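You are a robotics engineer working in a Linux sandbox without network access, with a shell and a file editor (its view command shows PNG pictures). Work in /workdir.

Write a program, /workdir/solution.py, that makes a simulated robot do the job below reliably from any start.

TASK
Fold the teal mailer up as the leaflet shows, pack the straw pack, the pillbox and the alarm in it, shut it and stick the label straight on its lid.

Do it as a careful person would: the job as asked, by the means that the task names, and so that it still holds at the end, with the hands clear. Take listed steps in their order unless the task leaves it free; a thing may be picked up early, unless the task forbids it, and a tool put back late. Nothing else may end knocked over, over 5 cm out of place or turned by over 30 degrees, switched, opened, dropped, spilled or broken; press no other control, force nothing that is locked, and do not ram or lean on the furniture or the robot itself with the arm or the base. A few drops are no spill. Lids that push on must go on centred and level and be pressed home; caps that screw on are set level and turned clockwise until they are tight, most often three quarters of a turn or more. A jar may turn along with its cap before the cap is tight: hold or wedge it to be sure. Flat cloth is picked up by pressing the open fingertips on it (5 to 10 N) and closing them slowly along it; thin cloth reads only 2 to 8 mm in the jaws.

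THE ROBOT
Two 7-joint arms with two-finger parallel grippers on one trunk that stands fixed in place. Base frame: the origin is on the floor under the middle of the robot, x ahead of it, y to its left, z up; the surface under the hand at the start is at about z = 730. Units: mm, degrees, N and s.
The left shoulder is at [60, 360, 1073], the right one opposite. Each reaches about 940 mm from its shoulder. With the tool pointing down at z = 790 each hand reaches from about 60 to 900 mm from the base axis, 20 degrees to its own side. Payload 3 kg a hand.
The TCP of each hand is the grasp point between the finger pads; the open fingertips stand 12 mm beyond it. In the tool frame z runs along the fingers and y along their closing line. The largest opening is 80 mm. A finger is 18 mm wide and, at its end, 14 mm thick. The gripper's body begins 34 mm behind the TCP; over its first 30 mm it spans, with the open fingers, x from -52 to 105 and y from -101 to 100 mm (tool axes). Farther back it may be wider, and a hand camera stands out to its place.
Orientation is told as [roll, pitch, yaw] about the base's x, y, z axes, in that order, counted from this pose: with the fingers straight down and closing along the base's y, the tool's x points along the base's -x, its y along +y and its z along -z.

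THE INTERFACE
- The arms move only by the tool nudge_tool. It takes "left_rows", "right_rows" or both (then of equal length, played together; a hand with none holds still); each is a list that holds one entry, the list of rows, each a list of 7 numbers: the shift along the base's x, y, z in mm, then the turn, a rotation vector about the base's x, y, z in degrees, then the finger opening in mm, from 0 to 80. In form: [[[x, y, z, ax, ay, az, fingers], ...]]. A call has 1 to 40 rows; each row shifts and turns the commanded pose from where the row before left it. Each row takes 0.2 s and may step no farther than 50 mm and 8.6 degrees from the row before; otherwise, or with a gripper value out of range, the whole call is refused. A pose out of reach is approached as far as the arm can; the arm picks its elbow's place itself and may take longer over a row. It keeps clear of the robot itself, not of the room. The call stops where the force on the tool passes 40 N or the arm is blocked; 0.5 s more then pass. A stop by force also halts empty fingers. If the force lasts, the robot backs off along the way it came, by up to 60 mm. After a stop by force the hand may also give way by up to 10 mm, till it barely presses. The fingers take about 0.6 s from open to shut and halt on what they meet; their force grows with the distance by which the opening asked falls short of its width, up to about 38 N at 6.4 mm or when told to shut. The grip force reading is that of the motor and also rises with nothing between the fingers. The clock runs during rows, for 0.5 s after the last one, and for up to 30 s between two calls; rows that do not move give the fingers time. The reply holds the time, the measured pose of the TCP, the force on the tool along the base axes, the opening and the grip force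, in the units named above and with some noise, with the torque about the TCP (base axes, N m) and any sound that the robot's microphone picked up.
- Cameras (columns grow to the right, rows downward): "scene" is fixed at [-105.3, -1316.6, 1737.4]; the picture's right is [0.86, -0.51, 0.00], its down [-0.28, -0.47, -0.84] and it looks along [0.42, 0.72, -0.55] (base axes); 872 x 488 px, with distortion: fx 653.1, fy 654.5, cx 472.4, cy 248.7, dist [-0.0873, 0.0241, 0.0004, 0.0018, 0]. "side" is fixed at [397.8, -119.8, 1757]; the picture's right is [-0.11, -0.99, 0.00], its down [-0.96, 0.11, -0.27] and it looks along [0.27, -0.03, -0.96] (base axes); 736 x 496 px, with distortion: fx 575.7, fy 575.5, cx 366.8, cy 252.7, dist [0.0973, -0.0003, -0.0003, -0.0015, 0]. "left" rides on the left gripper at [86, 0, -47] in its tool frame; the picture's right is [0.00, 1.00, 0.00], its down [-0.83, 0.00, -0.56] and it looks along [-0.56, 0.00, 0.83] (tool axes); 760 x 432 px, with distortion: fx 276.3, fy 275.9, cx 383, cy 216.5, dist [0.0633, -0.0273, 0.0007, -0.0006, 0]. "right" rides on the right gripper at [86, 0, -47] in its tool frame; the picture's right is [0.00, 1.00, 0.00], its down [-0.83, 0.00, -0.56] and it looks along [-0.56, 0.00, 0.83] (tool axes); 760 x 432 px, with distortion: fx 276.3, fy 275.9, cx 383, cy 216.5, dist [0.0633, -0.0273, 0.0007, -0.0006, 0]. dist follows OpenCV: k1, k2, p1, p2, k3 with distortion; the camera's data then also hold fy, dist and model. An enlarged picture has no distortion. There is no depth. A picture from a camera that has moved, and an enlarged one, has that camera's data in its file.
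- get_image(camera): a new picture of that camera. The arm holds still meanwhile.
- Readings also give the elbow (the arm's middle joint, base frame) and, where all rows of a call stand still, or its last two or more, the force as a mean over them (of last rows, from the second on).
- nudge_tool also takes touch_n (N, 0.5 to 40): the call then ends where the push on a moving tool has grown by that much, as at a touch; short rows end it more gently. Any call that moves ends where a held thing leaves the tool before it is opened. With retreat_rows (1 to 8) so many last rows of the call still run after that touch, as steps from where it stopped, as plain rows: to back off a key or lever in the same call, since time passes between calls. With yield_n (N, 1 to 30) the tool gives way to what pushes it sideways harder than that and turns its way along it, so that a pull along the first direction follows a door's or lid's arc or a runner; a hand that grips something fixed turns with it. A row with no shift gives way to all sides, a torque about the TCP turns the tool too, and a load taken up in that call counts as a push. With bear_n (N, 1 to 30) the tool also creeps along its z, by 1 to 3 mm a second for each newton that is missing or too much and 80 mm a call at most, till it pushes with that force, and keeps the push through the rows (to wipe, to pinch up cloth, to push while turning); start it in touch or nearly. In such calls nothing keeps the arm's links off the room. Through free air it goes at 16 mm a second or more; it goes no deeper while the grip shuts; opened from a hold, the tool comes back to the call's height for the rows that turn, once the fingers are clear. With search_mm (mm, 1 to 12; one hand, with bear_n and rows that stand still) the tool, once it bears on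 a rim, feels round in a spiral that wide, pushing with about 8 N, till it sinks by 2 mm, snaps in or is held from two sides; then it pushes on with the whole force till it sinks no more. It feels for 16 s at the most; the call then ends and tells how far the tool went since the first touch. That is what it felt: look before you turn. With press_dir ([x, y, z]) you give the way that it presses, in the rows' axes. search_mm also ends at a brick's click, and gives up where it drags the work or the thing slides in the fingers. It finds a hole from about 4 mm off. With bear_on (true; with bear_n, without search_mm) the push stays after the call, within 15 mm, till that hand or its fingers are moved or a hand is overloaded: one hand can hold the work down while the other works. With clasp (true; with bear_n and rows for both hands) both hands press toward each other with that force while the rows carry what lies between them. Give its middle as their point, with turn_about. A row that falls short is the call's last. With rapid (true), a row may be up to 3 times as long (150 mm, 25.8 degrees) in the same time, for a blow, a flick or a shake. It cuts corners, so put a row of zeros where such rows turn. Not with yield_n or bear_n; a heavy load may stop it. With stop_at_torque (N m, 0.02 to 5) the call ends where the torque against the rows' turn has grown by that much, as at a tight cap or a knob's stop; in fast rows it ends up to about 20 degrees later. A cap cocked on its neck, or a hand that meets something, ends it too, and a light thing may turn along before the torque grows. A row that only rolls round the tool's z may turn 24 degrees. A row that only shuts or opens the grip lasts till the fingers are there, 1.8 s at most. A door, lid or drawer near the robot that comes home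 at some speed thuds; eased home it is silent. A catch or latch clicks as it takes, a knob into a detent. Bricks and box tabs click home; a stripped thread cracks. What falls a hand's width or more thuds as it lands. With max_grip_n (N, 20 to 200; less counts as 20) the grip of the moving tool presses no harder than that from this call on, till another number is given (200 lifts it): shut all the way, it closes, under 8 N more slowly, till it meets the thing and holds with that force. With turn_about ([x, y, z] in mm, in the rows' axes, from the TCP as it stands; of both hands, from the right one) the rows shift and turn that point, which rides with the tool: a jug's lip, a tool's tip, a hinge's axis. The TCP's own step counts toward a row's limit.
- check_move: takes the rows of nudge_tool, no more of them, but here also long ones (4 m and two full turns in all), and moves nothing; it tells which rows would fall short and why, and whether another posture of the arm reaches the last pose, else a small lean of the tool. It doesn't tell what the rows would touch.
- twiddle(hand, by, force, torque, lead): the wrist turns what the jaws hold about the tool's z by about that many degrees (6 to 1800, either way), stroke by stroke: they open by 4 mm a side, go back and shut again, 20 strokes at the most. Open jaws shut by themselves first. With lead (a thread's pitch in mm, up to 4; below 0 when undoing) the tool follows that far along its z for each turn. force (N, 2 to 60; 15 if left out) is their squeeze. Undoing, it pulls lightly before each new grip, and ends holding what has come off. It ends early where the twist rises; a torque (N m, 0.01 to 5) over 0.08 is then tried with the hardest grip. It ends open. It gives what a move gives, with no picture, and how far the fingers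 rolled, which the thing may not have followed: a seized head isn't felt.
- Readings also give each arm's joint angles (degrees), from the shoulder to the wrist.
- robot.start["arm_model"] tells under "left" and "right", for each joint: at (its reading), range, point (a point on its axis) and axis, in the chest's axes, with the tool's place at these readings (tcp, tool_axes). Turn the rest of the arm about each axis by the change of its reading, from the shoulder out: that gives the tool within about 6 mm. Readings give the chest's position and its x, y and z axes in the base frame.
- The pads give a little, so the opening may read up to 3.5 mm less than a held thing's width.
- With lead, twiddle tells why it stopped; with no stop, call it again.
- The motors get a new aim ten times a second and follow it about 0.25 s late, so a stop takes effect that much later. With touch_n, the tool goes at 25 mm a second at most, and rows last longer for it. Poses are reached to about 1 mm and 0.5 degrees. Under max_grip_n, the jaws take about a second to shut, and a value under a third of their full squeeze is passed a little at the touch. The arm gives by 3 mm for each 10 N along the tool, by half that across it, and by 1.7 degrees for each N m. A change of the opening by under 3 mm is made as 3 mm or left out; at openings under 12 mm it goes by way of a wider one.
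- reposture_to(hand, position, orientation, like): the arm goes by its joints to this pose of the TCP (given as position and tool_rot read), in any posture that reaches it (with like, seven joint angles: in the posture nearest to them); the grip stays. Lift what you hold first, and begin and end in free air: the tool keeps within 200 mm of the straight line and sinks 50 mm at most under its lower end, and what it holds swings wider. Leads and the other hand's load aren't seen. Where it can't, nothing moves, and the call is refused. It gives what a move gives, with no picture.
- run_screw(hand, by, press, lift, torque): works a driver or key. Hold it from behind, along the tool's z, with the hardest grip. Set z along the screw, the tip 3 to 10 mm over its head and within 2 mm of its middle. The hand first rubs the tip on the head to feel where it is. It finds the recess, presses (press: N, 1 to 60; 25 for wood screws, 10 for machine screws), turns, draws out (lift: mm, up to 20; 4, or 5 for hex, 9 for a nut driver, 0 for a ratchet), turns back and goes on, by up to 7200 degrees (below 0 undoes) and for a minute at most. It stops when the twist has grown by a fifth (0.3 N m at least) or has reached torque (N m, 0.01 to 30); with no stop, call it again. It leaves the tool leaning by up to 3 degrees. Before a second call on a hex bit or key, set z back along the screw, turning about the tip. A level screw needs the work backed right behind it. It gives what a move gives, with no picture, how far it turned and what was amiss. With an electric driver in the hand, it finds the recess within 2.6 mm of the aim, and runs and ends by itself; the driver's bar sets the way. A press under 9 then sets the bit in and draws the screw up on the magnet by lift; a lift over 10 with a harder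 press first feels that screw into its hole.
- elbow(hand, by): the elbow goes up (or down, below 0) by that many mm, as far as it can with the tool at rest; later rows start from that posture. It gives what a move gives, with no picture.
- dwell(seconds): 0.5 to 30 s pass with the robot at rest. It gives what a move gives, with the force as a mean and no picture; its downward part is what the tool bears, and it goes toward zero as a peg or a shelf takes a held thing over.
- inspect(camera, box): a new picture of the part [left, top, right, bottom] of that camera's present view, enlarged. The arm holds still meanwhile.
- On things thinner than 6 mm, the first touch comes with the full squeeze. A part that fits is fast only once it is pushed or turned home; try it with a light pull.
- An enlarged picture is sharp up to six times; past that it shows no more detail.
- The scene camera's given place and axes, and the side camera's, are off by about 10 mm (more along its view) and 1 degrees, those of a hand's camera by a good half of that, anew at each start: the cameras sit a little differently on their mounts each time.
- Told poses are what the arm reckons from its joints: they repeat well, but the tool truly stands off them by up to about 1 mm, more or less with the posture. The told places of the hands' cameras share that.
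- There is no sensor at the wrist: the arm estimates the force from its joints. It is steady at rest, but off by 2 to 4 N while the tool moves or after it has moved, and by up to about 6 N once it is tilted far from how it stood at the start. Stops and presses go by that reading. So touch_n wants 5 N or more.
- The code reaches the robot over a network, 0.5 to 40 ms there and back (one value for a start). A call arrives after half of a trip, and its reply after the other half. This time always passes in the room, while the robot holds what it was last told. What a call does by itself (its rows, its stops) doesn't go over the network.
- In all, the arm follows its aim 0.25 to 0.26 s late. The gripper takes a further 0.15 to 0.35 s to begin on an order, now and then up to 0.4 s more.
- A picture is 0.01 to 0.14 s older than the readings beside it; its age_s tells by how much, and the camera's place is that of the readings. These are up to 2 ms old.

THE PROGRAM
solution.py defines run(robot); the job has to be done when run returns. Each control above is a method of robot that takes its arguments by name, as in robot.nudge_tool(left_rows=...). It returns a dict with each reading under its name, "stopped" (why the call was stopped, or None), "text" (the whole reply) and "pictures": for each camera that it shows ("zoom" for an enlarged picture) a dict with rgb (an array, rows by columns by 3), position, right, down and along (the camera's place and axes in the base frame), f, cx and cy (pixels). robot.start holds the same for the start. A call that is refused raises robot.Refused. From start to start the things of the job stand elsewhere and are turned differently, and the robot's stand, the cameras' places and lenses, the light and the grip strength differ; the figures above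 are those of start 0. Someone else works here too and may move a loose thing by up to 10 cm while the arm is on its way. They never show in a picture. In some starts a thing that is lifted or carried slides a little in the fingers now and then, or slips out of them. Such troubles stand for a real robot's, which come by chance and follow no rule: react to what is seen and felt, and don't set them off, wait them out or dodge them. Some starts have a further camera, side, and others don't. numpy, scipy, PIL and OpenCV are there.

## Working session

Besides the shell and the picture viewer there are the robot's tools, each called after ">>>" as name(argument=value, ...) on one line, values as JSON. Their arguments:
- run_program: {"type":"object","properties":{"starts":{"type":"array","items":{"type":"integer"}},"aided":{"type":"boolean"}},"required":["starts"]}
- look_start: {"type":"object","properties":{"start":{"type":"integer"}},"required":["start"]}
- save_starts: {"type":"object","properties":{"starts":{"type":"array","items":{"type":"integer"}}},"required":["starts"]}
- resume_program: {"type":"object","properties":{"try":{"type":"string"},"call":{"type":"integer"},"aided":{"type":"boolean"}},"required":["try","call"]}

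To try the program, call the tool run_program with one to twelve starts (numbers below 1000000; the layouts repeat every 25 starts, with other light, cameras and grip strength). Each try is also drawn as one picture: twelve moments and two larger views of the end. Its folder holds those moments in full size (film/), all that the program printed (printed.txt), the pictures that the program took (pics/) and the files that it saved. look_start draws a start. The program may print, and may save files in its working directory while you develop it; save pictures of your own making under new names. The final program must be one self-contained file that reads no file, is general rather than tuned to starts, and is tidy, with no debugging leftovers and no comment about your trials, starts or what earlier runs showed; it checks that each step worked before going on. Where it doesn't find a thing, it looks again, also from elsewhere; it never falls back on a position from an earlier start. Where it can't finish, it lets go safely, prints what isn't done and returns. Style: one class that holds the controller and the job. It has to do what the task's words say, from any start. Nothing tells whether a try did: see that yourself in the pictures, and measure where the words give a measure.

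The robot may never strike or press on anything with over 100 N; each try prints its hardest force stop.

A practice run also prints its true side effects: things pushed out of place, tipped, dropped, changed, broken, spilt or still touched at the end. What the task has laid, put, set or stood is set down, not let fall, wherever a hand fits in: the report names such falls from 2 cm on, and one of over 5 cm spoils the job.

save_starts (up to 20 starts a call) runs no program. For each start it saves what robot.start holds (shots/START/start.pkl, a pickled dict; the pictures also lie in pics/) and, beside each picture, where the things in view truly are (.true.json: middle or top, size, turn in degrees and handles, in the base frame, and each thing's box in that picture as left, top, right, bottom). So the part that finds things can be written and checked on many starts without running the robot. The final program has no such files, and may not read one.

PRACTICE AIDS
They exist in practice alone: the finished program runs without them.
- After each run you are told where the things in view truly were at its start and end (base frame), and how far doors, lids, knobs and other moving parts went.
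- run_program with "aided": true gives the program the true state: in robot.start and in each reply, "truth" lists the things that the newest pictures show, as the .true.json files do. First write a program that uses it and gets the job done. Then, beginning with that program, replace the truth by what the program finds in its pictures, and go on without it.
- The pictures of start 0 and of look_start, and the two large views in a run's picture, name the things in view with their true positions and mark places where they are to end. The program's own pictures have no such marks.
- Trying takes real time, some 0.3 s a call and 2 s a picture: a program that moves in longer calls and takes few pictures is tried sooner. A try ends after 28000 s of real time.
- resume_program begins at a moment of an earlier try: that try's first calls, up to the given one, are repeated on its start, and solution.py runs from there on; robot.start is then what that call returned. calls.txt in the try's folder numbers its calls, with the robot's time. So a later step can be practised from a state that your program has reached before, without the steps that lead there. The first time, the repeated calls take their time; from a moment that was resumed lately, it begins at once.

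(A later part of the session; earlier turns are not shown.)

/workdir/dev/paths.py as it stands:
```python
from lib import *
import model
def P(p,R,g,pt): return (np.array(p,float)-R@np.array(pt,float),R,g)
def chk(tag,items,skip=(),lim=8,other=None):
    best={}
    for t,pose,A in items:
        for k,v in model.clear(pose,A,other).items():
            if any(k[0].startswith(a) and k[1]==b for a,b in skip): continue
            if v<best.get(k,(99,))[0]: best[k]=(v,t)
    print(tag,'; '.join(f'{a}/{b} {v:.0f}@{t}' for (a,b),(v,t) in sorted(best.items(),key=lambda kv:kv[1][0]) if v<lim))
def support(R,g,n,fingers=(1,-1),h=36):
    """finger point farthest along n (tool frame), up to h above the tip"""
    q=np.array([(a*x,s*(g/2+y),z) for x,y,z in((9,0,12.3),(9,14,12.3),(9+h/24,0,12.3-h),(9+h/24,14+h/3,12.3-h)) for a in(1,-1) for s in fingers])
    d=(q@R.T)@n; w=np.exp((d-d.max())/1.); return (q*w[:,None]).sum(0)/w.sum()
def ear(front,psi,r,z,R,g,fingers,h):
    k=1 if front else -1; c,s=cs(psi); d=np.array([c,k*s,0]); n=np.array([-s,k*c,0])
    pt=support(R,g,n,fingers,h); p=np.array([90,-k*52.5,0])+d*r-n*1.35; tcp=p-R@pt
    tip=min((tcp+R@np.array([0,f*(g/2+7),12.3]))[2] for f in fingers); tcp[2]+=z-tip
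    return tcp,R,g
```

```bash
cd /workdir; cat src/a_head.py
```

```text
"""Folds the teal mailer, packs it, shuts it and labels it with two arms and their cameras.

Units are mm, degrees, N and s. The mailer's frame has its origin under the middle of the floor
panel, X along the long side, Y toward the lid and Z up. A pose is (TCP, tool axes, jaw opening).
Steps that are done on both sides are written for the right side and mirrored for the left.
"""
import cv2
import numpy as np
from scipy.spatial.transform import Rotation

HANDS = ('left', 'right')
SIDES = {1: 'right', -1: 'left'}
TABLE = 730.0
TABLE_COLOUR = np.array([1.0, 0.89, 0.69])
UP = np.array([0.0, 0.0, 1.0])
TOOL_DOWN = np.diag([-1.0, 1.0, -1.0])
TIP = 12.3                      # from the TCP to the fingertips
CARD = 2.7                      # thickness of the card
HALF = CARD / 2
LID_TOP = 65.7

ITEMS = {'straw pack': (130, 36, 16), 'pillbox': (119, 32, 16), 'alarm': (62, 40, 15)}
FEEDER = (120, 118, 75)
LABEL = (55, 80)
LABEL_AHEAD = 43                # from the feeder's middle to the label's
LABEL_TAB = 26                  # the stiff end of the label that overhangs the peel bar
PLAN_STEP = 4
PLAN = np.dstack(np.meshgrid(np.arange(200.0, 1100, PLAN_STEP), np.arange(-700.0, 750, PLAN_STEP), indexing='ij'))
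LABEL_X = 21                    # where the leaflet shows the label on the lid


# ---------------------------------------------------------------------------- geometry

def cos_sin(angle):
    return np.cos(np.radians(angle)), np.sin(np.radians(angle))


def wrap(angle, period=360):
    return (angle + period / 2) % period - period / 2


def turn(vector):
    """The matrix of a rotation vector."""
    return cv2.Rodrigues(np.radians(np.array(vector, float)))[0]


def turn_between(first, second):
    return Rotation.from_matrix(second @ first.T).as_rotvec(degrees=True)


def frame(place):
    """Origin and axes of something that stands on the table at (x, y, yaw)."""
    return np.array([place[0], place[1], TABLE]), turn([0, 0, place[2]])


def placed(place, points):
    """Points of a thing's own frame, flat or with heights, in the base frame."""
    origin, axes = frame(place)
    points = np.asarray(points, float)
    size = points.shape[-1]
    return points @ axes[:size, :size].T + origin[:size]


def rectangle(length, width):
    return np.array([(-1, -1), (1, -1), (1, 1), (-1, 1)]) * (length / 2, width / 2)


def at_height(points, z):
    return np.c_[points, np.full(len(points), float(z))]


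def rim_samples(outline, spacing):
    """Points along a counter-clockwise outline, and its outward normals there."""
    points, normals = [], []
    for start, end in zip(outline, np.roll(outline, -1, 0)):
        length = np.linalg.norm(end - start)
        count = max(1, int(length / spacing))
        points += [start + (end - start) * (i + 0.5) / count for i in range(count)]
        normals += [np.array([end[1] - start[1], start[0] - end[0]]) / length] * count
    return np.array(points), np.array(normals)


def distance_outside(outline, points):
    """How far each point lies outside an outline; below zero inside it."""
    outline = np.asarray(outline, np.float32)
    return -np.array([cv2.pointPolygonTest(outline, (float(x), float(y)), True) for x, y in points])


def climb(score, start, steps, halvings):
    """Maximises a score by stepping along one coordinate at a time."""
    best, steps = np.array(start, float), np.array(steps, float)
    top = score(best)
    for _ in range(halvings + 1):
        for _ in range(20):
            before = top
            for move in np.diag(steps):
                for trial in (best + move, best - move):
                    value = score(trial)
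                    if value > top:
                        best, top = trial, value
                        break
            if top == before:
                break
        steps /= 2
    return best, top


# ---------------------------------------------------------------------------- the mailer

def mailer_panels():
    """For each panel: its parent, its crease, its outline in the flat blank and its rim."""
    def both_x(half):
        return half + [(-x, y) for x, y in half[::-1]]

    def both_y(half):
        return half + [(x, -y) for x, y in half[::-1]]

    ear = [(90, 55), (133.5, 54.8), (137.5, 59), (137.3, 96.5), (112.5, 111), (90, 112.3)]
    wing = [(82, 118), (91, 118.8), (98.5, 121.5), (109, 128), (121, 139.3), (128.5, 148.5),
            (136, 160), (136, 189), (82, 208.7)]
    flap = [(77.4, 214.4), (77.5, 248), (76, 257), (70.5, 265), (64, 269.5), (56, 271.3)]
    front = [(1, -103.4), (7, -106), (12, -114), (90, -114), (90, -51.5)]
    rows = [('floor', None, (0, 0), (0, 0), both_x([(93.3, -51.5), (93.3, 51.5)])),
            ('front wall', 'floor', (0, -51.5), (0, -1), both_x(front)),
            ('back wall', 'floor', (0, 51.5), (0, 1), both_x([(90, 51.5), (90, 114.5)])),
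            ('lid', 'back wall', (0, 114.5), (0, 1), both_x([(82.5, 114.5), (82.5, 214.4)])),
            ('tuck flap', 'lid', (0, 214.4), (0, 1), both_x(flap))]
    for sign, side in SIDES.items():
        for name, parent, crease, outline in (
                ('front ear', 'front wall', 90, [(x, -y) for x, y in ear]),
                ('back ear', 'back wall', 90, ear),
                ('outer wall', 'floor', 93.3, both_y([(93.3, 53), (156.3, 53)])),
                ('wall top', f'{side} outer wall', 156.3, both_y([(156.3, 49), (163, 48.6)])),
                ('inner wall', f'{side} wall top', 163, both_y([(163, 48.6), (224.2, 45.5)])),
                ('lid wing', 'lid', 82, wing)):
            rows.append((f'{side} {name}', parent, (sign * crease, 0), (sign, 0),
                         [(sign * x, y) for x, y in outline]))
    panels = {}
    for name, parent, crease, outward, outline in rows:
        outline = np.array(outline, float)
        if cv2.contourArea(outline.astype(np.float32), oriented=True) < 0:
            outline = outline[::-1]
        rim, normals = rim_samples(outline, 6)
        panels[name] = dict(parent=parent, crease=np.array([*crease, HALF]), outline=outline,
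                            axis=np.cross([*outward, 0], UP), rim=rim, normals=normals)
    for name, panel in panels.items():
        beyond = panel['rim'] + panel['normals']
        joined = [other for key, other in panels.items()
                  if key == panel['parent'] or other['parent'] == name]
        panel['creased'] = np.any([distance_outside(other['outline'], beyond) < 0
                                   for other in joined], axis=0)
    return panels


PANELS = mailer_panels()


def panel_frames(place, fold):
    """For each panel, the shift and turn that take it from the flat blank to the base frame."""
    frames = {}
    for name, panel in PANELS.items():
        if panel['parent'] is None:
            frames[name] = frame(place)
            continue
        shift, axes = frames[panel['parent']]
        bend = turn(panel['axis'] * fold[name])
        frames[name] = shift + axes @ (panel['crease'] - bend @ panel['crease']), axes @ bend
    return frames


def facing_height(view, shift, axes):
    """The height in the blank of that face of a panel which a camera sees."""
    return CARD if (view['eye'] - shift) @ axes[:, 2] > HALF else 0.0


def mailer_faces(view, frames):
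    return [at_height(PANELS[name]['outline'], facing_height(view, shift, axes)) @ axes.T + shift
            for name, (shift, axes) in frames.items()]


# ---------------------------------------------------------------------------- pictures

def aim_view(view, mount):
    """The view with its camera set off from the told place by a turn and a shift of its mount."""
    axes = turn(mount[:3]) @ view['told axes']
    return dict(view, axes=axes, eye=view['told eye'] + mount[3:] @ view['told axes'])


def project(view, points):
    seen = (points - view['eye']) @ view['axes'].T
    depth = np.maximum(seen[..., 2], 5)
    x, y = seen[..., 0] / depth, seen[..., 1] / depth
    k1, k2, p1, p2, k3 = view['dist']
    r2 = np.minimum(x * x + y * y, 3)
    gain = 1 + r2 * (k1 + r2 * (k2 + r2 * k3))
    u = x * gain + 2 * p1 * x * y + p2 * (r2 + 2 * x * x)
    v = y * gain + p1 * (r2 + 2 * y * y) + 2 * p2 * x * y
    return np.clip(np.stack([u, v], -1) * view['focal'] + view['centre'], -5000, 5000)


def sample(image, pixels):
    pixels = np.asarray(pixels, np.float32)
    return cv2.remap(image, pixels[..., 0], pixels[..., 1], cv2.INTER_LINEAR,
                     borderMode=cv2.BORDER_CONSTANT)


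def paint(shape, polygons, scale=1.0):
    mask = np.zeros(shape, np.uint8)
    for polygon in polygons:
        corners = np.round(((polygon + 0.5) * scale - 0.5) * 8).astype(np.int32)
        cv2.fillPoly(mask, [corners], 1, shift=3)
    return mask


def hull(pixels):
    return cv2.convexHull(pixels.astype(np.float32))[:, 0]


def block_outline(view, place, size, base=0.0):
    """The outline in a view of a block that stands at a place."""
    corners = rectangle(*size[:2])
    corners = np.vstack([at_height(corners, base), at_height(corners, base + size[2])])
    return hull(project(view, placed(place, corners)))


def overlap(votes, polygons, scale=1.0):
    """The sum of a map of votes within the polygons."""
    return float(votes[paint(votes.shape, polygons, scale) > 0].sum())


def edge_offsets(image, pixels, normals, reach):
    """Along each normal: how far off the image drops most, and by how much."""
    steps = np.arange(-reach - 3, reach + 3.01, 0.5)
    profiles = sample(image, pixels[:, None] + steps[:, None] * normals[:, None])
    drops = np.maximum(profiles[:, :-4] - profiles[:, 4:], 0)
    steps = steps[2:-2]
    peaks = steps[np.argmax(drops * np.exp(-0.5 * (steps / reach) ** 2), 1)]
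    weights = drops ** 2 * (np.abs(steps - peaks[:, None]) <= 2) + 1e-9
    return weights @ steps / weights.sum(1), np.sqrt(weights.max(1))


def unit_normals(view, points, along, beyond):
    """Pixels of rim points, and the normals in the picture that point out of their face."""
    pixels = project(view, points)
    tangent = project(view, points + along) - pixels
    normals = np.c_[tangent[:, 1], -tangent[:, 0]]
    normals /= np.linalg.norm(normals, axis=1, keepdims=True) + 1e-9
    outward = np.sum((project(view, points + beyond) - pixels) * normals, 1)
    return pixels, normals * np.where(outward < 0, -1, 1)[:, None]


def mailer_edges(view, frames, reach):
    """Matches the model's outline with the teal's: (panel, points, normals, pixels seen)."""
    faces = [project(view, face) for face in mailer_faces(view, frames)]
    model = cv2.morphologyEx(paint(view['teal'].shape, faces), cv2.MORPH_CLOSE, np.ones((5, 5)))
    matches, expected = [], 0
    for name, (shift, axes) in frames.items():
        panel = PANELS[name]
        near = facing_height(view, shift, axes)
        points = at_height(panel['rim'], near)
        beyond = at_height(panel['normals'], 0)
        points = points + beyond * HALF * 0.7 * panel['creased'][:, None]
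        pixels, normals = unit_normals(view, points @ axes.T + shift,
                                       np.cross(UP, beyond) @ axes.T, beyond @ axes.T)
        across = pixels[:, None] + np.array([-4, 0, 2.5, 5])[:, None] * normals[:, None]
        on_outline = (sample(model, across)[:, 2:] == 0).all(1)
        on_outline &= (sample(view['free'], across) > 0).all(1)
        offsets, drops = edge_offsets(view['green'], pixels, normals, reach)
        seen = pixels + offsets[:, None] * normals
        teal = sample(view['teal'], seen[:, None] + np.array([-2, 2.5])[:, None] * normals[:, None])
        good = on_outline & (drops > 6) & (teal[:, 0] > 0) & (teal[:, 1] == 0)
        expected += on_outline.sum()
        if good.any():
            matches.append((name, points[good], normals[good], seen[good]))
    return matches, expected


def refine(misses, start, prior, spread, tolerance):
    """One robust Gauss-Newton step; also gives the misses before it and the uncertainty."""
    miss = misses(start)
    slopes = np.array([(misses(start + step) - miss) / 0.1 for step in 0.1 * np.eye(len(start))]).T
    weights = 1 / (1 + (miss / tolerance) ** 2) ** 2 / 2
    inverse = np.linalg.inv(slopes.T @ (slopes * weights[:, None]) + np.diag(1 / spread ** 2))
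    step = inverse @ (slopes.T @ (miss * weights) + (start - prior) / spread ** 2)
    return start - step, miss, np.sqrt(np.diag(inverse))
```

```bash
cd /workdir; cat src/b_arm.py src/e_move.py src/f_see.py; cat dev/build.py
```

```text
# ---------------------------------------------------------------------------- hands and arms

def tool(camera, lean=0.0, toward=0.0):
    """Tool axes by headings: the camera's side of the hand, and where the hand leans."""
    cos, sin = cos_sin(toward)
    return turn([-lean * sin, lean * cos, 0]) @ turn([0, 0, camera - 180]) @ TOOL_DOWN


def leaning(right, forward, camera=-90):
    """Tool axes for a hand that leans to the right and toward the front wall."""
    return tool(camera, np.hypot(right, forward), np.degrees(np.arctan2(-forward, right)))


def pose(point, axes, jaws, on=(0, 0, TIP)):
    """The pose that puts a point on the tool, by default the tip, at a point."""
    return np.array(point, float) - axes @ on, axes, jaws


def finger_corners(jaws, sign):
    return np.array([(side * x, sign * (jaws / 2 + y), z) for side in (1, -1) for x, y, z in (
        (9, 0, TIP), (9, 14, TIP), (10.5, 26, -24), (10.5, 26, -40), (10.5, 11, -40), (9, 0, -8))])


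HAND_BODY = [np.array([(a * x, b * y, z) for a in (1, -1) for b in (1, -1)
                       for x, y, z in ((15, 95, -34), (22, 101, -48), (22, 101, -112))]),
             np.array([(x, y, z) for x in (-29, -52) for y in (-14, 14) for z in (-45, -90)]),
             np.array([(x, y, z) for y in (-17, 17) for x, z in (
                 (101, -43), (75, -60), (114, -66), (90, -88), (28, -104))])]


def lowest_corner(axes, jaws):
    """The point of the fingertips that meets a level surface first."""
    corners = np.array([(x, y, TIP) for x in (-9, 9) for y in (-jaws / 2 - 14, jaws / 2 + 14)])
    heights = corners @ axes[2]
    return corners[heights < heights.min() + 0.3].mean(0)


def arm_model(start, hand):
    told = start['arm_model'][hand]
    chest, chest_axes = np.array(start['chest position']), np.array(start['chest axes'])
    axes = np.array(told['axis']) @ chest_axes
    axes /= np.linalg.norm(axes, axis=1, keepdims=True)
    tool_axes = Rotation.from_matrix((np.array(told['tool_axes']) @ chest_axes).T).as_matrix()
    return dict(at=np.array(told['at']), range=np.array(told['range']), axes=axes,
                cross=np.array([np.cross(np.eye(3), axis) for axis in axes]),
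                points=chest + np.array(told['point']) @ chest_axes, tool=tool_axes,
                tcp=chest + np.array(told['tcp']) @ chest_axes, sign=1 if hand == 'right' else -1)


def forward(arm, postures):
    """For rows of joint angles: the joints' points and axes, the TCP and the tool's axes."""
    spin, shift = np.tile(np.eye(3), (len(postures), 1, 1)), np.zeros((len(postures), 3))
    points, axes = [], []
    for j, cross in enumerate(arm['cross']):
        cos, sin = cos_sin((postures[:, j] - arm['at'][j])[:, None, None])
        points.append(spin @ arm['points'][j] + shift)
        axes.append(spin @ arm['axes'][j])
        spin = spin @ (np.eye(3) + sin * cross + (1 - cos) * (cross @ cross))
        shift = points[-1] - spin @ arm['points'][j]
    return np.stack(points, 1), np.stack(axes, 1), spin @ arm['tcp'] + shift, spin @ arm['tool']


def step_toward(arm, postures, tcp, tool_axes):
    """The smallest change of the joints toward a pose, as the arm's own controller makes it."""
    points, axes, now, spin = forward(arm, postures)
    error = np.c_[(tcp - now) / 300,
                  Rotation.from_matrix(tool_axes @ spin.transpose(0, 2, 1)).as_rotvec()]
    rates = np.concatenate([np.cross(axes, now[:, None] - points) / 300, axes], 2)
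    gram = rates.transpose(0, 2, 1) @ rates + 1e-5 * np.eye(6)
    change = np.degrees(rates @ np.linalg.solve(gram, error[..., None]))[..., 0]
    return postures + np.clip(change, -20, 20)


def follow(arm, postures, path):
    """The postures that the arm passes on a path, for several that share its first pose."""
    _, _, tcps, spins = forward(arm, postures[:1])
    start, start_axes, passed = tcps[0], spins[0], [postures]
    for tcp, axes, _ in path:
        swing = turn_between(start_axes, axes)
        count = int(max(np.linalg.norm(tcp - start) / 12, np.linalg.norm(swing) / 2)) + 1
        for i in range(1, count + 1):
            postures = step_toward(arm, postures, start + (tcp - start) * i / count,
                                   turn(swing * i / count) @ start_axes)
            if i % 4 == 0 or i == count:
                passed.append(postures)
        start, start_axes = tcp, axes
    return np.array(passed)


def postures_for(arm, tcp, axes, near, count=60):
    """Postures that reach a pose, found from a given one and from others spread over the range."""
    low, high = arm['range'].T
    postures = np.random.default_rng(0).uniform(0, 1, (count, 7))
    postures = low + (high - low) * (0.5 + (postures - 0.5) * [0.6, 0.4, 0.5, 0.5, 0.8, 0.5, 0.8])
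    postures[:, 1] += 30
    postures[0] = near
    for _ in range(40):
        postures = np.clip(step_toward(arm, postures, tcp, axes), low + 1, high - 1)
    _, _, tcps, spins = forward(arm, postures)
    return postures[(np.linalg.norm(tcps - tcp, axis=1) < 1) & (np.abs(spins - axes).max((1, 2)) < 0.01)]


def joint_room(arm, postures):
    return np.minimum(postures - arm['range'][:, 0], arm['range'][:, 1] - postures).min(-1)


def elbow_swings(arm, posture):
    """The postures that the arm reaches from this one while the tool stays where it is."""
    _, _, tcp, spin = forward(arm, posture[None])
    found = [posture]
    for sign in (1, -1):
        now, way = posture[None], sign * np.array([-1.0, 0, 1, 0, 0, 0, 0])
        for i in range(1, 41):
            points, axes, _, _ = forward(arm, now)
            free = np.linalg.svd(np.c_[np.cross(axes[0], tcp - points[0]) / 300, axes[0]].T)[2][-1]
            way = free * np.sign(free @ way)
            now = step_toward(arm, now + 4 * way, tcp[0], spin[0])
            if joint_room(arm, now)[0] < 8:
                break
            if i % 3 == 0:
                found.append(step_toward(arm, now, tcp[0], spin[0])[0])
    return np.array(found)


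BALL_RADII = np.array([75, 60, 60, 38, 40, 50, 52, 52, 48, 50, 47])


def arm_balls(arm, postures):
    """Middles of the balls that stand for the arm, from the elbow to the hand."""
    points, axes, tcp, spin = forward(arm, postures.reshape(-1, 7))
    wrist, along, bulge = points[:, 4], arm['sign'] * axes[:, 4], arm['sign'] * axes[:, 5]
    balls = [points[:, 3]]
    balls += [wrist - back * along + out * bulge for back, out in (
        (300, 0), (230, 0), (150, 62), (80, 78), (0, 88), (0, 40), (0, -10))]
    balls += [tcp - back * spin[:, :, 2] for back in (247, 182, 117)]
    return np.stack(balls, 1).reshape(*postures.shape[:-1], len(BALL_RADII), 3)


def arm_gap(first, second):
    """The narrowest gap between the balls of two arms."""
    apart = np.linalg.norm(first[..., :, None, :] - second[..., None, :, :], axis=-1)
    return (apart - BALL_RADII[:, None] - BALL_RADII).min((-1, -2))


class MailerJob:
    """The controller of both arms, and the job that it does."""

    def __init__(self, robot):
        self.robot = robot
        self.reading = robot.start
        self.arms = {hand: arm_model(robot.start, hand) for hand in HANDS}
        self.aim = {hand: self.measured(hand) for hand in HANDS}
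        self.mounts = {hand: np.zeros(6) for hand in HANDS}
        self.gains = {}
        self.place = np.array([0.0, 0.0, -90.0])
        self.fold = {name: 0.0 for name in PANELS if name != 'floor'}
        self.bent = set()

    # ------------------------------------------------------------------------ moving

    def measured(self, hand):
        axes = Rotation.from_euler('xyz', self.reading[f'{hand}_tool_rot'], degrees=True).as_matrix()
        jaws = float(np.clip(self.reading[f'{hand}_gripper_width'], 0, 80))
        return np.array(self.reading[f'{hand}_position'], float), axes @ TOOL_DOWN, jaws

    def joints(self, hand):
        return np.array(self.reading[f'{hand}_joint angles'], float)

    # ------------------------------------------------------------------------ seeing

    def picture(self, hand):
        """A new view from a hand's camera, its colours balanced on the table's."""
        shot = self.robot.get_image(camera=hand)['pictures'][hand]
        rgb = shot['rgb'].astype(np.float32)
        if hand not in self.gains:
            card = (rgb[..., 1] - rgb[..., 0] > 0.2 * (rgb[..., 1] + rgb[..., 0] + 10)).astype(np.uint8)
            card = cv2.morphologyEx(card, cv2.MORPH_OPEN, np.ones((21, 21)))
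            around = cv2.dilate(card, np.ones((35, 35))) > cv2.dilate(card, np.ones((13, 13)))
            if around.sum() > 2000:
                colour = np.median(rgb[around], 0)
                self.gains[hand] = (140 * TABLE_COLOUR / colour).astype(np.float32)
        rgb *= self.gains.get(hand, 1)
        green = rgb[..., 1] - rgb[..., 0]
        teal = cv2.GaussianBlur(green - 0.14 * (rgb[..., 1] + rgb[..., 0]), (0, 0), 0.8) > 1.5
        view = {'hand': hand, 'rgb': rgb, 'green': green, 'teal': teal.astype(np.uint8),
                'told eye': np.array(shot['position']),
                'told axes': np.array([shot['right'], shot['down'], shot['along']]),
                'focal': np.array([shot['f'], shot.get('fy', shot['f'])]),
                'centre': np.array([shot['cx'], shot['cy']]), 'dist': shot.get('dist', np.zeros(5))}
        view = aim_view(view, self.mounts[hand])
        view['free'] = self.unhidden(view)
        return view

    def unhidden(self, view):
        """The part of a view that the robot's own fingers and its other arm leave free."""
        solids = []
        for hand in HANDS:
            tcp, axes, jaws = self.measured(hand)
            parts = [finger_corners(jaws, 1), finger_corners(jaws, -1)]
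            if hand != view['hand']:
                parts += HAND_BODY
                corners = np.vstack([np.eye(3), -np.eye(3), 0.58 * (np.indices((2, 2, 2)).reshape(3, -1).T * 2 - 1)])
                balls = arm_balls(self.arms[hand], self.joints(hand))
                solids += [ball + 1.2 * radius * corners for ball, radius in zip(balls, BALL_RADII)]
            solids += [tcp + part @ axes.T for part in parts]
        depths = [(solid - view['eye']) @ view['axes'][2] for solid in solids]
        hidden = paint(view['teal'].shape, [hull(project(view, solid))
                                            for solid, depth in zip(solids, depths) if depth.min() > 10])
        return 1 - cv2.dilate(hidden, np.ones((15, 15)))

    def search_mailer(self, views, places, hinges):
        """Roughly fits the place, from several guesses, and some hinges to the teal in the views."""
        votes = [cv2.resize((2.0 * view['teal'] - 1).astype(np.float32) * view['free'], None,
                            fx=0.5, fy=0.5, interpolation=cv2.INTER_AREA) for view in views]
        expected = np.array([self.fold[name] for name in hinges])

        def score(values):
            frames = panel_frames(values[:3], {**self.fold, **dict(zip(hinges, values[3:]))})
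            covered = sum(overlap(vote, [project(view, face) for face in mailer_faces(view, frames)], 0.5)
                          for view, vote in zip(views, votes))
            return covered - 0.5 * np.abs(values[3:] - expected).sum()

        found = [climb(lambda place: score(np.r_[place, expected]), place, (16, 16, 8), 1)
                 for place in places]
        values = np.r_[max(found, key=lambda pair: pair[1])[0], expected]
        for _ in range(2):
            for move in np.eye(len(values))[3:]:
                values = max((values + move * (angle - values @ move)
                              for angle in (values @ move, *range(-100, 171, 15))), key=score)
            values, _ = climb(score, values, [4, 4, 2] + [8] * len(hinges), 1)
        self.place = values[:3]
        self.fold.update(zip(hinges, values[3:]))

    def fit_mailer(self, views, calibrate=False):
        """Fits the model's outline to the views; gives the share of it that they bear out."""
        hinges = sorted(self.bent)
        prior = np.r_[self.place, [self.fold[name] for name in hinges]]
        spread = np.r_[20, 20, 10, np.full(len(hinges), 4.0)]
        values = prior.copy()
        if calibrate:
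            values = np.r_[values, self.mounts['left'], self.mounts['right']]
            prior, spread = np.r_[prior, np.zeros(12)], np.r_[spread, np.tile([1, 1, 1, 6, 6, 6], 2)]

        def state(values):
            mounts = dict(zip(HANDS, values[-12:].reshape(2, 6))) if calibrate else self.mounts
            frames = panel_frames(values[:3], {**self.fold, **dict(zip(hinges, values[3:]))})
            return mounts, frames, [aim_view(view, mounts[view['hand']]) for view in views]

        def misses(values):
            _, frames, aimed = state(values)
            return np.concatenate([np.zeros(0)] + [
                np.sum((project(view, points @ frames[name][1].T + frames[name][0]) - seen) * normals, 1)
                for view, (found, _) in zip(aimed, edges) for name, points, normals, seen in found])

        for reach in (16, 12, 8, 8, 5, 3, 3, 3) if calibrate else (8, 5, 3, 3, 3):
            _, frames, aimed = state(values)
            edges = [mailer_edges(view, frames, reach) for view in aimed]
            values, miss, doubt = refine(misses, values, prior, spread, reach * 0.6)
        self.mounts = state(values)[0]
        self.place = np.r_[values[:2], wrap(values[2])]
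        self.fold.update(zip(hinges, values[3:]))
        self.doubt = doubt[:3]
        self.rms = np.median(np.abs(miss))
        return (np.abs(miss) < 1.5).sum() / max(80, sum(expected for _, expected in edges))

    def plan_view(self, views, z, maps):
        """The maps of the views, laid on a level plane over PLAN and averaged; NaN where unseen."""
        total, weight = 0, 0
        for view, image in zip(views, maps):
            pixels = project(aim_view(view, self.mounts[view['hand']]), np.dstack([PLAN, np.full(PLAN.shape[:2], z)]))
            free = sample(view['free'].astype(np.float32), pixels) > 0.99
            total, weight = total + sample(image.astype(np.float32), pixels) * free, weight + free
        return np.where(weight > 0, total / np.maximum(weight, 1), np.nan)

    def find_blank(self, views):
        """Finds the flat blank anywhere on the table."""
        teal = (self.plan_view(views, TABLE, [view['teal'] for view in views]) > 0.5).astype(np.uint8)
        depth = cv2.distanceTransform(cv2.morphologyEx(teal, cv2.MORPH_CLOSE, np.ones((3, 3))), cv2.DIST_L2, 5)
        middle = PLAN[np.unravel_index(depth.argmax(), depth.shape)]
        self.search_mailer(views, [(*placed((*middle, yaw), (0, -20)), yaw) for yaw in range(0, 360, 30)], [])
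import glob
open('/workdir/main.py','w').write(''.join(open(f).read() for f in sorted(glob.glob('/workdir/src/[a-z]_*.py'))))
```

```bash
cd /workdir; cat dev/seq.py
```

```text
from lib import *
Z=np.array([0,0,1.])
def bear(c,h,n,k=6,d=(0,0,-1),on=True):
    g=c.cmd[h][2]; r=c.note(c.robot.nudge_tool(**{h+'_rows':[[[0,0,0,0,0,0,g]]*k]},bear_n=n,bear_on=on,press_dir=list(map(float,d))))
    for l in r['text'].split('\n'):
        if not l.startswith(('t:','left','right','chest')): print('  >>',l[:300])
    c.sync(h)
def press(c,h,p,R,g,n=22,up=70):
    pt=low(R,g); p=np.array(p,float)
    c.m(**{h:[c.W(p+[0,0,up],R,g,pt),c.W(p+[0,0,3],R,g,pt)]},v=25); c.m(**{h:c.W(p-[0,0,2],R,g,pt)},v=1.2); bear(c,h,n)
def up(c,h,d=80,v=25): c.m(**{h:(c.cmd[h][0]+[0,0,d],None,None)},v=v); c.sync(h)
def feel(c,h,gap=.8):
    """from 4 mm above: touch the table, return how much higher than told it is"""
    c.sync(h); z=c.pos(h)[2]; up(c,h,-3.5,1); a=c.pos(h)[2]; bear(c,h,7,4,on=False); z0=c.pos(h)[2]; f=c.force(h)[2]; L=[]
    for i in range(4):
        d=z0+gap-c.pos(h)[2]
        if abs(d)<.3: break
        up(c,h,d,1); L+=[c.pos(h)[2]-z0,c.force(h)[2]]
    print('  feel',np.array([z-742.3,a-742.3,z0-742.3,f]),np.array(L)); return z0-742.3
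def park(c,h,z=170):
    s=-1 if h=='left' else 1
    c.m(**{h:c.W((s*230,0,z),ori(90-90*s),None)})
def pad(R,o,g): return (0,np.sign(R[:,1]@o)*g/2,12.3)
def s_front(c):
    c.m(left=c.W((-150,-70,150),ori(180),80),right=c.W((120,30,150),ori(90),80)); c.pic('side'); c.fine()
    press(c,'right',(100,32,2.7),ori(90,15,90),80,26); c.st('hold','r')
    o=np.array([0,-1,0.]); H=np.array([-58,-51.5,0]); L=62.5; n='front wall'
    def Wp(r,z,lean,g,d=0):
        R=ori(180,lean,-90); p=np.array(pad(R,o,g))-[0,0,d]; return c.W(H+o*r+Z*z,R,g,p)
    c.m(left=[Wp(L+12,60,18,80,6),Wp(L+12,12,18,80,6)],v=25); c.m(left=Wp(L+8,0,18,80,6),v=2); c.st('down','l'); c.m(left=Wp(L-1,0,18,80,6),v=2); c.st('edge','l',[n])
    for A in((4,8),(14,20),(30,40,50),(60,70,80,90)):
        c.m(left=[Wp(L*cs(a)[0]+1.35*cs(a)[1]-np.interp(a,[0,15,40,80],[2,4,3,0]),1.35+L*cs(a)[1]-1.35*cs(a)[0],np.interp(a,[0,50,90],[18,18,5]),np.interp(a,[45,90],[80,30]),np.interp(a,[30,90],[6,12])) for a in A],v=3); c.st('  fold','l',[n])
    c.m(left=[Wp(50*cs(a)[0]+1.35*cs(a)[1],1.35+50*cs(a)[1]-1.35*cs(a)[0],5,30) for a in(105,120,135,145,151)],v=4); c.st('over','lr',[n,'left front ear','right front ear']); c.rep('left'); c.rep('right')
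    c.wait(10)
    c.m(left=[Wp(-25,48,5,30),Wp(15,50,5,30),Wp(15,100,5,30)],v=10); c.st('free','',[n])
    up(c,'right',130)
def s_back(c):
    c.m(right=c.W((130,0,160),ori(0),80))
    c.m(left=c.W((-120,200,160),ori(-90),70),right=c.W((120,-15,160),ori(-90),80)); c.pic('side'); c.pic('left'); c.fine()
    press(c,'right',(10,-12,2.7),ori(-90),80,21,110); c.st('hold','r')
    o=np.array([0,1,0.]); H=np.array([0,51.5,0]); L=219.8; N=['back wall','lid','tuck flap']
    Wp=lambda r,z,lean=0,d=0,p=0:c.W(H+o*r+Z*z,ori(-90,lean,90),70,(9-p,0,12.3-d))
    c.m(left=[Wp(L+6,70),Wp(L+6,4)],v=25); c.m(left=Wp(L+6,-1),v=1); c.m(left=Wp(L-3.5,-1),v=2); c.st('edge','l',N)
    for P in([(215.5,14,5),(212.4,26,10),(206,43,15),(198,60,18),(190,76,20)],[(200,58,15),(212,35,10),(219,22,8),(232,18,8)]):
        c.m(left=[Wp(*p) for p in P],v=3,w=2); c.st('  curl','l',N)
    c.m(left=[Wp(232,10,25),Wp(210,10,25)],v=3); c.st('  wedge','l',N)
    def Wa(a): return Wp((L-3)*cs(a)[0],(L-3)*cs(a)[1],np.interp(a,[40,60],[25,18]),22)
    for A in((10,15,20),(25,30,40,50,60)):
        c.m(left=[Wa(a) for a in A],v=4 if A[0]<20 else 8,w=2); c.st('  fold','l',N)
    c.m(left=[Wa(a) for a in(50,40,30,22)]+[Wp(L+15,60,20),Wp(L+15,140,10)],v=12); c.st('free','l',N)
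    up(c,'right',110); c.m(right=c.W((200,0,120),ori(0),64))
def s_back2(c):
    c.pic('side'); c.pic('left'); c.fine()
    press(c,'right',(192,0,2.7),ori(0,10,0),64,20); c.st('hold','r')
    o=np.array([0,1,0.]); H=np.array([-35,51.5,1.35]); L=219.8; N=['back wall','lid','tuck flap']
    Wp=lambda r,z,lean=0,d=0,p=0:c.W(H+o*r+Z*z,ori(-90,lean,90),30,(9-p,0,12.3-d))
    Wa=lambda a,r,lean,d=0:Wp(r*cs(a)[0]+1.35*cs(a)[1],r*cs(a)[1]-1.35*cs(a)[0],lean,d)
    c.m(left=[Wp(L+15,140,20),Wa(22,L+12,22,22),Wa(28,L-6,22,22)],v=15)
    for A in((40,50),(60,70,80,90)):
        c.m(left=[Wa(a,L-6,22,22) for a in A],v=14); c.st('  fold','l',N)
    for A in(((100,190,24),(112,190,26),(124,188,28)),((128,150,28),(128,100,28)),((126,52,28),(138,52,20)),((146,52,12),),((151,52,10),),((155,52,10),)):
        c.m(left=[Wa(*a) for a in A],v=14 if A[0][1]>60 else 5); c.st('  over','l',N+['front wall','left back ear'])
    c.rep('left'); c.rep('right'); c.wait(10)
    c.m(left=[Wa(*a) for a in((138,52,20),(126,60,28),(126,100,28),(122,150,28),(112,195,26),(95,195,24),(80,205,20))],v=12); up(c,'left',50); up(c,'right',100); c.pic('side'); c.pic('scene'); print(c.A())

from paths import support, ear as earpose
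SX=np.diag([-1.,1,1]); TY=np.diag([1.,-1,1])
class Side:
    """right-hand-side poses, mirrored for s=-1"""
    def __init__(q,c,s): q.c=c; q.s=s; q.h,q.o=('right','left') if s>0 else ('left','right'); q.n='right ' if s>0 else 'left '
    def T(q,p,R,g):
        if q.s<0: p,R=SX@p,SX@R@TY
        return q.c.W(p,R,g,(0,0,0))
    def W(q,p,R,g,pt=(0,0,12.3)): return q.T(np.array(p,float)-R@np.array(pt,float),R,g)
    def m(q,a=None,b=None,**k): return q.c.m(**{h:x for h,x in((q.h,a),(q.o,b)) if x is not None},**k)
    def press(q,p,R,g,n,up=90):
        pt=low(R,g); p=np.array(p,float)
        q.m(b=[q.W(p+[0,0,up],R,g,pt),q.W(p+[0,0,3],R,g,pt)],v=25); q.m(b=q.W(p-[0,0,2],R,g,pt),v=1.2); bear(q.c,q.o,n)
    def home(q,z=150): q.m(q.W((250,-10,z),ori(0),None),q.W((-250,-10,z),ori(180),None))
def look(c):
    c.pic('side'); c.pic('scene'); c.fine()
def s_slide(c,x,y=0,yaw=-90):
    q=Side(c,1); q.home(200); look(c); R=ori(0,7,-90); P=lambda z,g:c.W((40,-53-z*.11,z),R,g)
    c.m(right=[P(170,30),P(38,30)],v=20); c.m(right=P(38,0)); c.wait(.6); c.st('pinch','r'); c.frame(x,y,yaw)
    c.m(right=P(38,0),v=12,w=3); c.m(right=P(38,30)); c.wait(.6); c.m(right=P(130,30)); q.home(200); look(c); c.st('slid')
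def s_curl(c,s):
    q=Side(c,s); N=[q.n+n for n in('outer wall','wall top','inner wall')]
    q.m(q.W((250,0,120),ori(0),50),q.W((-180,-10,120),ori(-90,15,-90),80)); q.press((-10,0,2.7),ori(-90,15,-90),80,20,120)
    L=131; Wp=lambda r,z,lean=0:q.W((93.3+r,0,z),ori(0,lean,0),50,(-9,0,12.3))
    q.m([Wp(L+8,60),Wp(L+8,4)],v=25); dz=feel(c,q.h); q.m(Wp(L-4,dz+.8),v=2); c.st('edge',q.h[0],N)
    for P in([(L-5,10,5),(L-8,22,10)],[(L-14,36,15)],[(L-22,48,18),(L-28,54,20)],[(L-12,36,15),(L+2,22,10),(L+15,22,10)]):
        q.m([Wp(*p) for p in P],v=3,w=2); c.st('  curl',q.h[0],N)
    q.m(Wp(L+20,120)); up(c,q.o,115); q.m(b=q.W((-180,-10,120),ori(-90,15,-90),80)); q.home(); look(c); print([c.a(n) for n in N])
def s_ears(c,s):
    q=Side(c,s); N=[q.n+'back ear','back wall',q.n+'front ear','front wall']
    q.m(b=q.W((-175,0,120),ori(180,20,180),50)); q.press((-147,0,2.7),ori(180,20,180),50,20,50)
    K=[-16,15,50,90,125,155]
    def back(p,dr=0,dz=0):
        f_=lambda v:np.interp(p,K,v); y=f_([0,0,-30,-70,-90,-90]); R=ori(y,f_([37,30,25,25,26,30]),y)
        return q.T(*earpose(0,p,38+dr,f_([30,30,33,35,35,36])+dz,R,f_([80,64,34,34,34,34]),(-1,),14))
    def square():
        P=lambda x,y,z=118:q.W((x,y,z),ori(0,37,0),80,(0,-40,12.3))
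        q.m([P(190,102),P(120,102)],v=20); q.m([P(120,36),P(120,66),P(175,66)],v=8); c.st('square','',N)
    if s<0: square()
    q.m([back(-26,60,50),back(-26,30,5),back(-26)],v=20)
    for A in((0,15,32,50),(70,90,108,125,140,155,165)):
        q.m([back(a) for a in A],v=6,w=5); c.st('  bear',q.h[0],N)
    c.rep(q.h); c.wait(10)
    q.m([back(a) for a in(140,115,90,70)]+[back(70,0,60)],v=10); c.st('free','',N)
    def front(p,dz=0):
        f_=lambda v:np.interp(p,[0,45,90,130,155],v); lx,ly=f_([8,20,21,15,12]),f_([14,12,6,6,6])
        return q.T(*earpose(1,p,f_([41,41,37,33,35]),f_([26,28,29,28,27])+dz,ori(-90,np.hypot(lx,ly),np.degrees(np.arctan2(-ly,lx))),0,(1,-1),18))
    q.m([front(-36,70),front(-36)],v=20)
    for A in((0,15,32,50),(70,90,108,125,140,155,165)):
        q.m([front(a) for a in A],v=6,w=5); c.st('  fear',q.h[0],N)
    c.rep(q.h); c.wait(10)
    q.m([front(a) for a in(140,115,90,70)]+[front(70,70)],v=10)
    if s<0:
        P=lambda y,z:q.W((45,y,z),ori(-90,14,-90),0,(-9,0,12.3))
        q.m([P(-85,100),P(-85,46)],v=15); q.m([P(-50,46),P(-66,46),P(-75,100)],v=5)
        q.m([q.W((170,-60,120),ori(-50),80),q.W((220,0,130),ori(0),80)]); square()
    up(c,q.o,60); q.home(); look(c); c.st('free','',N)

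import post
def O(lx,ly,cam=-90): return ori(cam,np.hypot(lx,ly),np.degrees(np.arctan2(-ly,lx)))
def ready(q,pa,pb):
    c=q.c
    if not hasattr(c,'arms'):
        import pickle; D=c.robot.start if 'arm_model' in c.robot.start else pickle.load(open('/workdir/shots/6/start.pkl','rb')); c.arms={h:post.Arm(D,h) for h in('left','right')}
    ob=c.O+np.array([(X,35,z) for X in(-75,-25,25,75) for z in(160,220)])@c.M.T
    qa,qb,info=post.plan(c.arms[q.h],c.r[q.h+'_joint angles'],pa,c.arms[q.o],c.r[q.o+'_joint angles'],pb,ob); print('plan',info)
    for h,j in((q.h,qa),(q.o,qb)):
        if np.abs(j-c.r[h+'_joint angles']).max()>6:
            t=c.r['t']; r=c.note(c.robot.reposture_to(hand=h,position=c.r[h+'_position'],orientation=c.r[h+'_tool_rot'],like=list(map(float,j)))); c.sync(h); print('  repost',round(r['t']-t,1),np.array(r[h+'_joint angles'])-j,r['stopped'] or '')
def palm(q,X,z): return q.W((X,-57,z),O(15,0),0,(0,-95,-34))
def palm_on(q,X,n=19):
    q.m(b=[palm(q,X,150),palm(q,X,80)],v=25); q.m(b=[palm(q,X,z) for z in(76,72,69,66.5,64.5,62.5,60.5)],v=5); bear(q.c,q.o,n)
def s_roll(c,s):
    q=Side(c,s); N=[q.n+n for n in('outer wall','wall top','inner wall','front ear','back ear')]+['front wall','back wall']
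    L=131; Wp=lambda r,z,lean=22,d=0:q.W((93.3+r,-15,z),ori(0,lean,0),0,(-9,0,12.3-d))
    Wa=lambda a:Wp((L+1)*cs(a)[0],(L+1)*cs(a)[1],24,20)
    heel=lambda X,z,lx,g:q.W((X,-22,z),O(lx,11),g,(0,g/2+14,12.3))
    toe=lambda X,z,lx,g,ly=0:q.W((X,-22,z),O(lx,ly),g,(0,g/2,12.3))
    A=[Wp(L+16,120),Wp(L+16,30)]; Bq=[Wp(L+16,9.5),Wp(L-6,9.5)]; Cq=[Wa(a) for a in(14,20,30,42,55)]+[q.W((162,-18,88),O(24,7,-45),0),heel(143,97,22,0)]
    D=[heel(118,107,22,40),heel(93,110,22,80),heel(72,107,22,80),heel(56,95,22,80),heel(45,80,22,80),heel(40,73,21,80)]
    E=[toe(50,52,14,56,8),toe(54,38,6,48,3),toe(60,29,0,44)]; out=[toe(72,100,0,36,10),q.W((220,-40,130),ori(-60),None)]
    ready(q,A+Bq+Cq+D+E+[toe(86,25,0,0)]+out,[palm(q,-55,150),palm(q,-55,63)])
    palm_on(q,-55); c.st('hold',q.o[0],N)
    q.m(A,v=25); q.m(Bq,v=4); c.st('wedge',q.h[0],N[:3]); q.m(Cq,v=6,w=6); c.st('  yaw',q.h[0],N[:3]); q.m(D,v=4); c.st('  over',q.h[0],N)
    q.m(b=[palm(q,-55,150),palm(q,-160,170)],v=25); q.m(E,v=4); c.st('  down',q.h[0],N[:3])
    roll_end(c,s)
def roll_end(c,s):
    q=Side(c,s); N=[q.n+n for n in('outer wall','wall top','inner wall')]
    toe=lambda X,z,lx,g,ly=0:q.W((X,-22,z),O(lx,ly),g,(0,g/2,12.3))
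    out=[toe(72,100,0,36,10),q.W((220,-40,130),ori(-60),None)]
    G=lambda:'%.1f/%.0f'%(c.r[q.h+'_gripper_width'],c.r[q.h+'_grasp_force'])
    for k in range(4):
        q.m([toe(70,26,0,28),toe(78,25,0,20)]+[toe(85.3,25,0,8)]*5,v=4,ok=True); c.st('  pinch'+G(),q.h[0],N)
        bear(c,q.h,29,14,on=False); c.st('  push'+G(),q.h[0],N)
        if 'click' in c.r['text']: break
        q.m([(None,None,22)]*3); bear(c,q.h,29,8,on=False); c.st('  push'+G(),q.h[0],N)
    q.m([(None,None,20)]*3); bear(c,q.h,29,8,on=False); c.st('  push'+G(),q.h[0],N)
    q.m([(None,None,36)]*3); q.m(out,v=15); q.home(); look(c); c.st('end','',N)
T0=-58
def wingtip(x,z,lx,g,t=0,r=42,ly=-28):
    L=rv([90+T0+t,0,0]); R=O(lx,ly); u=np.array([82+x,r,z])-R@np.array([0,-g/2,12.3])
    return np.array([0,51.5,64.35])+L@u,L@R,g
def wingpose(p,t=0):
    lx=np.interp(p,[0,60],[32,43]); c_,s_=cs(p); e=np.array([c_,s_]); k=np.array(cs(lx))[::-1] if p<90-lx else e
    x,z=54*e-12*k+np.interp(p,[120,160],[1.35,7])*np.array([s_,-c_]); return wingtip(x,z,lx,np.interp(p,[30,90],[80,40]),t,np.interp(p,[60,130],[42,37]),np.interp(p,[100,160],[-28,-14]))
WA=[wingtip(66,70,32,80),wingtip(58,-22,32,80),wingtip(47,-22,32,80)]
WB=[(0,0),(20,3),(40,3),(60,3),(80,2),(100,0),(120,-3),(135,-6),(150,-10),(165,-13)]
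WC=[wingpose(135,-5),wingpose(110,-2),wingpose(85),wingtip(16,44,43,40),wingtip(60,90,35,40)]
def clamp(q,z,g): return q.W((-50,-51.5,z),ori(180),g)
def s_wing(c,s):
    q=Side(c,s); N=[q.n+'lid wing','lid']
    A=[q.T(*w) for w in WA]; Bq=[q.T(*wingpose(*w)) for w in WB]; out=[q.T(*w) for w in WC]
    ready(q,A+Bq+out,[clamp(q,150,30),clamp(q,38,30)]); q.m(b=[q.W((-130,-75,170),ori(180),30),clamp(q,130,30),clamp(q,38,30)],v=25); q.m(b=[clamp(q,38,0)]*4); c.st('hold',q.o[0],N)
    q.m(A,v=20)
    for P in(Bq[:2],Bq[2:6],Bq[6:]): q.m(P,v=6,w=5); c.st('  wing',q.h[0],N)
    c.rep(q.h); c.rep(q.o); c.wait(10); q.m(out,v=12); c.st('  out','',N); q.m(b=[clamp(q,38,30)]*4+[clamp(q,150,30)]); c.st('  off','',N); q.home(); look(c); c.st('end','',N)
def s_pack(c,skip=0):
    q=Side(c,-1); q.m(b=q.W((-300,-10,200),ori(180),None)); z=2.7
    for n,w,h in(('straw pack',36,16),('pillbox',32,16),('alarm',40,15)):
        skip-=1
        if skip>=0: z+=h; continue
        c.pic('side'); t=c.truth[n]; yaw=(t['yaw']+180)%180-180
        if yaw<-170: yaw+=180
        P=lambda z,g:(np.array([*t['centre'][:2],730+z+12.3]),rv([0,0,yaw])@R0,g)
        c.m(left=[P(120,70),P(h-8,70)],v=30); c.m(left=[P(h-8,0)]*5); print('grip',c.r['left_gripper_width'],c.r['left_grasp_force'],c.pos('left')); c.m(left=P(150,0),v=25); c.wait(1); print('weight',c.force('left'))
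        lean=10 if z<30 else 6; R=ori(180,lean,-90); zt=max(z+8+w/2*cs(lean)[1]+1,27); W=lambda Y,z,g:c.W((0,Y,z),R,g)
        c.m(left=[W(-40,170,0),W(-15,95,0),W(2,zt+25,0)],v=25); c.m(left=W(2,zt,0),v=5); c.st('down','l',['lid']); c.rep('left')
        c.m(left=[W(2,zt,w+6)]*4); c.m(left=[W(2,zt+25,w+6),W(-15,95,w+6),W(-40,170,w+6)],v=15); c.pic('left'); c.st('up','',['lid']); print(c.truth[n]); z+=h
    q.home(200); look(c)
def lidpt(t,f=0,s=0,r=100,X=0):
    """point r up the lid (tilted t forward) and s along the flap (bent f)"""
    return np.array([X,51.5-r*cs(t)[1]-s*cs(t+f)[1],64.35+r*cs(t)[0]+s*cs(t+f)[0]])
def s_flap(c):
    q=Side(c,-1); N=['lid','tuck flap','back wall','left lid wing']
    P=lambda t,f,g=0,s=35:q.W(lidpt(t,f,s,X=20),ori(0,t+f,-90),g)
    A=[P(7,10,70,90),P(7,10,70)]; Bq=[(-5,15),(-20,30),(-35,48),(-52,70),(-68,90),(-80,105),(-90,120),(-96,132),(-101,143)]
    q.m(q.W((200,-10,260),ori(0),70)); ready(q,A+[P(*b) for b in Bq],[palm(q,-55,150),palm(q,-55,63)]); palm_on(q,-55); c.st('hold',q.o[0],N)
    q.m(A,v=20); c.pic('left'); q.m([P(7,10)]*5); c.st('pinch','lr',N)
    for b in Bq:
        q.m(P(*b),v=8,w=4)
        if b[0]<-85: c.st(str(b),'l',N)
        if np.linalg.norm(c.force('left'))>22: break
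    c.rep('left'); c.wait(10)
    q.m([P(-80,112),P(-62,88)],v=8,w=4); c.st('back','lr',N); q.m([P(-62,88,30)]*3+[P(-62,88,30,100)],v=20); c.st('out','',N); q.m(q.W((200,-10,260),ori(0),70)); c.st('away','',N); q.m(b=[palm(q,-55,150),palm(q,-160,170)]); c.st('off','',N); q.home(200); look(c); c.pic('left'); print(c.A())

def face(t,f,s,r,X):
    """point on the outer face of the lid (s=0) or of the flap"""
    a=t+f if s else t; return lidpt(t,f,s,r,X)+1.35*np.array([0,cs(a)[0],cs(a)[1]])
def rear(t,lean,s1,g,X):
    R=ori(180,lean,-90); k=np.sign(R[1,1])
    if t<lean: p=face(t,0,0,101,X)-s1*np.array([0,-cs(lean)[1],cs(lean)[0]])
    else: p=face(t,0,0,100-s1,X)
    return p-R@np.array([0,k*g/2,12.3]),R,g
def vee(t,f,s1,X,g=46):
    a=face(t,0,0,100-s1,X); b=min((face(t,f,s2,100,X) for s2 in np.arange(20,56,.25)),key=lambda b:abs(np.linalg.norm(a-b)-g)); d=a-b; R=ori(180,np.degrees(np.arctan2(d[2],d[1])),-90)
    return (a+b)/2-R[:,2]*12.3,R,g
XW=15
def raisepath():
    def P(t,lean,d,r=101):
        R=ori(-90,lean,90); return face(t,0,0,r,-25)-R@np.array([9,0,12.3-d]),R,0
    return [P(-40,20,-90,150),P(-70,20,12,115),P(-70,20,12)],[P(-60,20,14),P(-45,20,14),P(-30,20,14),P(-18,15,14),P(0,10,0,82),P(20,5,0,80),P(35,5,0,80),P(50,5,0,80)],[P(35,5,0,80),P(20,5,0,80),P(0,5,0,80),P(-5,5,0,170)]
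VP=((8,85,14),(20,85,20),(30,88,27),(38,100,35),(44,110,41),(50,115,44),(56,115,45),(62,114,45))
EP=((64,20,40),(66,8,34),(70,-5,30),(78,-12,28),(86,-12,28))
def closepath():
    V=[vee(*v,XW) for v in VP]; p,R,g=V[0]
    return [(p+[0,25,90],R,g),(p+[0,25,4],R,g)],V,[rear(t,l,s1,g,XW) for t,l,s1 in EP]
def nbox(q,z,Y=-15): return q.W((86.5,Y,z),ori(0),0,(-52,0,-45))
def s_raise(c):
    q=Side(c,1); N=['lid','tuck flap']
    q.m([nbox(q,180),nbox(q,80)],v=25); q.m([nbox(q,z) for z in(76,72,69,66.5,64.5,62.5)],v=5); bear(c,'right',20); c.st('hold','r',N)
    Ra,Rb,Rc=[[q.T(*w) for w in P] for P in raisepath()]
    c.m(left=[c.W((-150,80,240),ori(-130),0)]+Ra,v=25); c.pic('left'); c.st('behind','l',N)
    c.m(left=Rb,v=7,w=4); c.st('raise','lr',N); c.wait(3); c.m(left=Rc,v=15)
def s_close(c):
    q=Side(c,1); N=['lid','tuck flap']; A,V,E=[[q.T(*w) for w in P] for P in closepath()]
    c.m(left=A,v=25); c.pic('left'); c.st('start','l',N)
    for w in V+E:
        c.m(left=w,v=4,w=4); c.st('in','l',N)
        if np.linalg.norm(c.force('left'))>15: raise Abort()
    bear(c,'left',12,10,on=False); c.st('pressed','l',N); c.wait(5); up(c,'left',10,3); c.st('up','l',N); up(c,'left',100); up(c,'right',100); q.home(200); look(c); c.pic('left'); print(c.A())

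def arms(c):
    if not hasattr(c,'arms'):
        import pickle; D=c.robot.start if 'arm_model' in c.robot.start else pickle.load(open('/workdir/shots/6/start.pkl','rb')); c.arms={h:post.Arm(D,h) for h in('left','right')}
    return c.arms
def jump(c,h,path,n=200):
    """best posture for a path, reached by joints"""
    a=arms(c)[h]; rng=np.random.default_rng(0); p,R,g=path[0]; q0=np.array(c.r[h+'_joint angles'])
    q=rng.uniform(a.lim[:,0]+15,a.lim[:,1]-15,(n,7)); q[:,1]=rng.uniform(-40,60,n); q[:,2]*=.6; q[:,0]*=.6
    for i in range(40): q=np.clip(a.step(q,p,R),a.lim[:,0]+1,a.lim[:,1]-1)
    P,_,t,r=a.fk(q); q=q[(np.linalg.norm(t-p,axis=1)<1)&(np.abs(r-R).max((1,2))<.01)]
    T=a.track(q,path); m=np.minimum(T-a.lim[:,0],a.lim[:,1]-T).min((0,2)); C,r=a.balls(T.reshape(-1,7)); zl=(C[:,:,2]-r).min(1).reshape(T.shape[:2]).min(0)-730
    sc=np.minimum(m,25)*3+np.minimum(zl,100)*.5-.15*np.abs(q-q0)[:,:5].sum(1)-.5*np.maximum(np.abs(q[:,2])-55,0); i=sc.argmax(); print('jump',q[i].round(),m[i].round(),zl[i].round())
    e=Rot.from_matrix(R@R0).as_euler('xyz',degrees=True); t=c.r['t']
    r=c.note(c.robot.reposture_to(hand=h,position=list(map(float,p)),orientation=list(map(float,e)),like=list(map(float,q[i])))); c.sync(h); print('  repost',round(r['t']-t,1),np.array(r[h+'_joint angles'])-q[i],r['stopped'] or '')
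```

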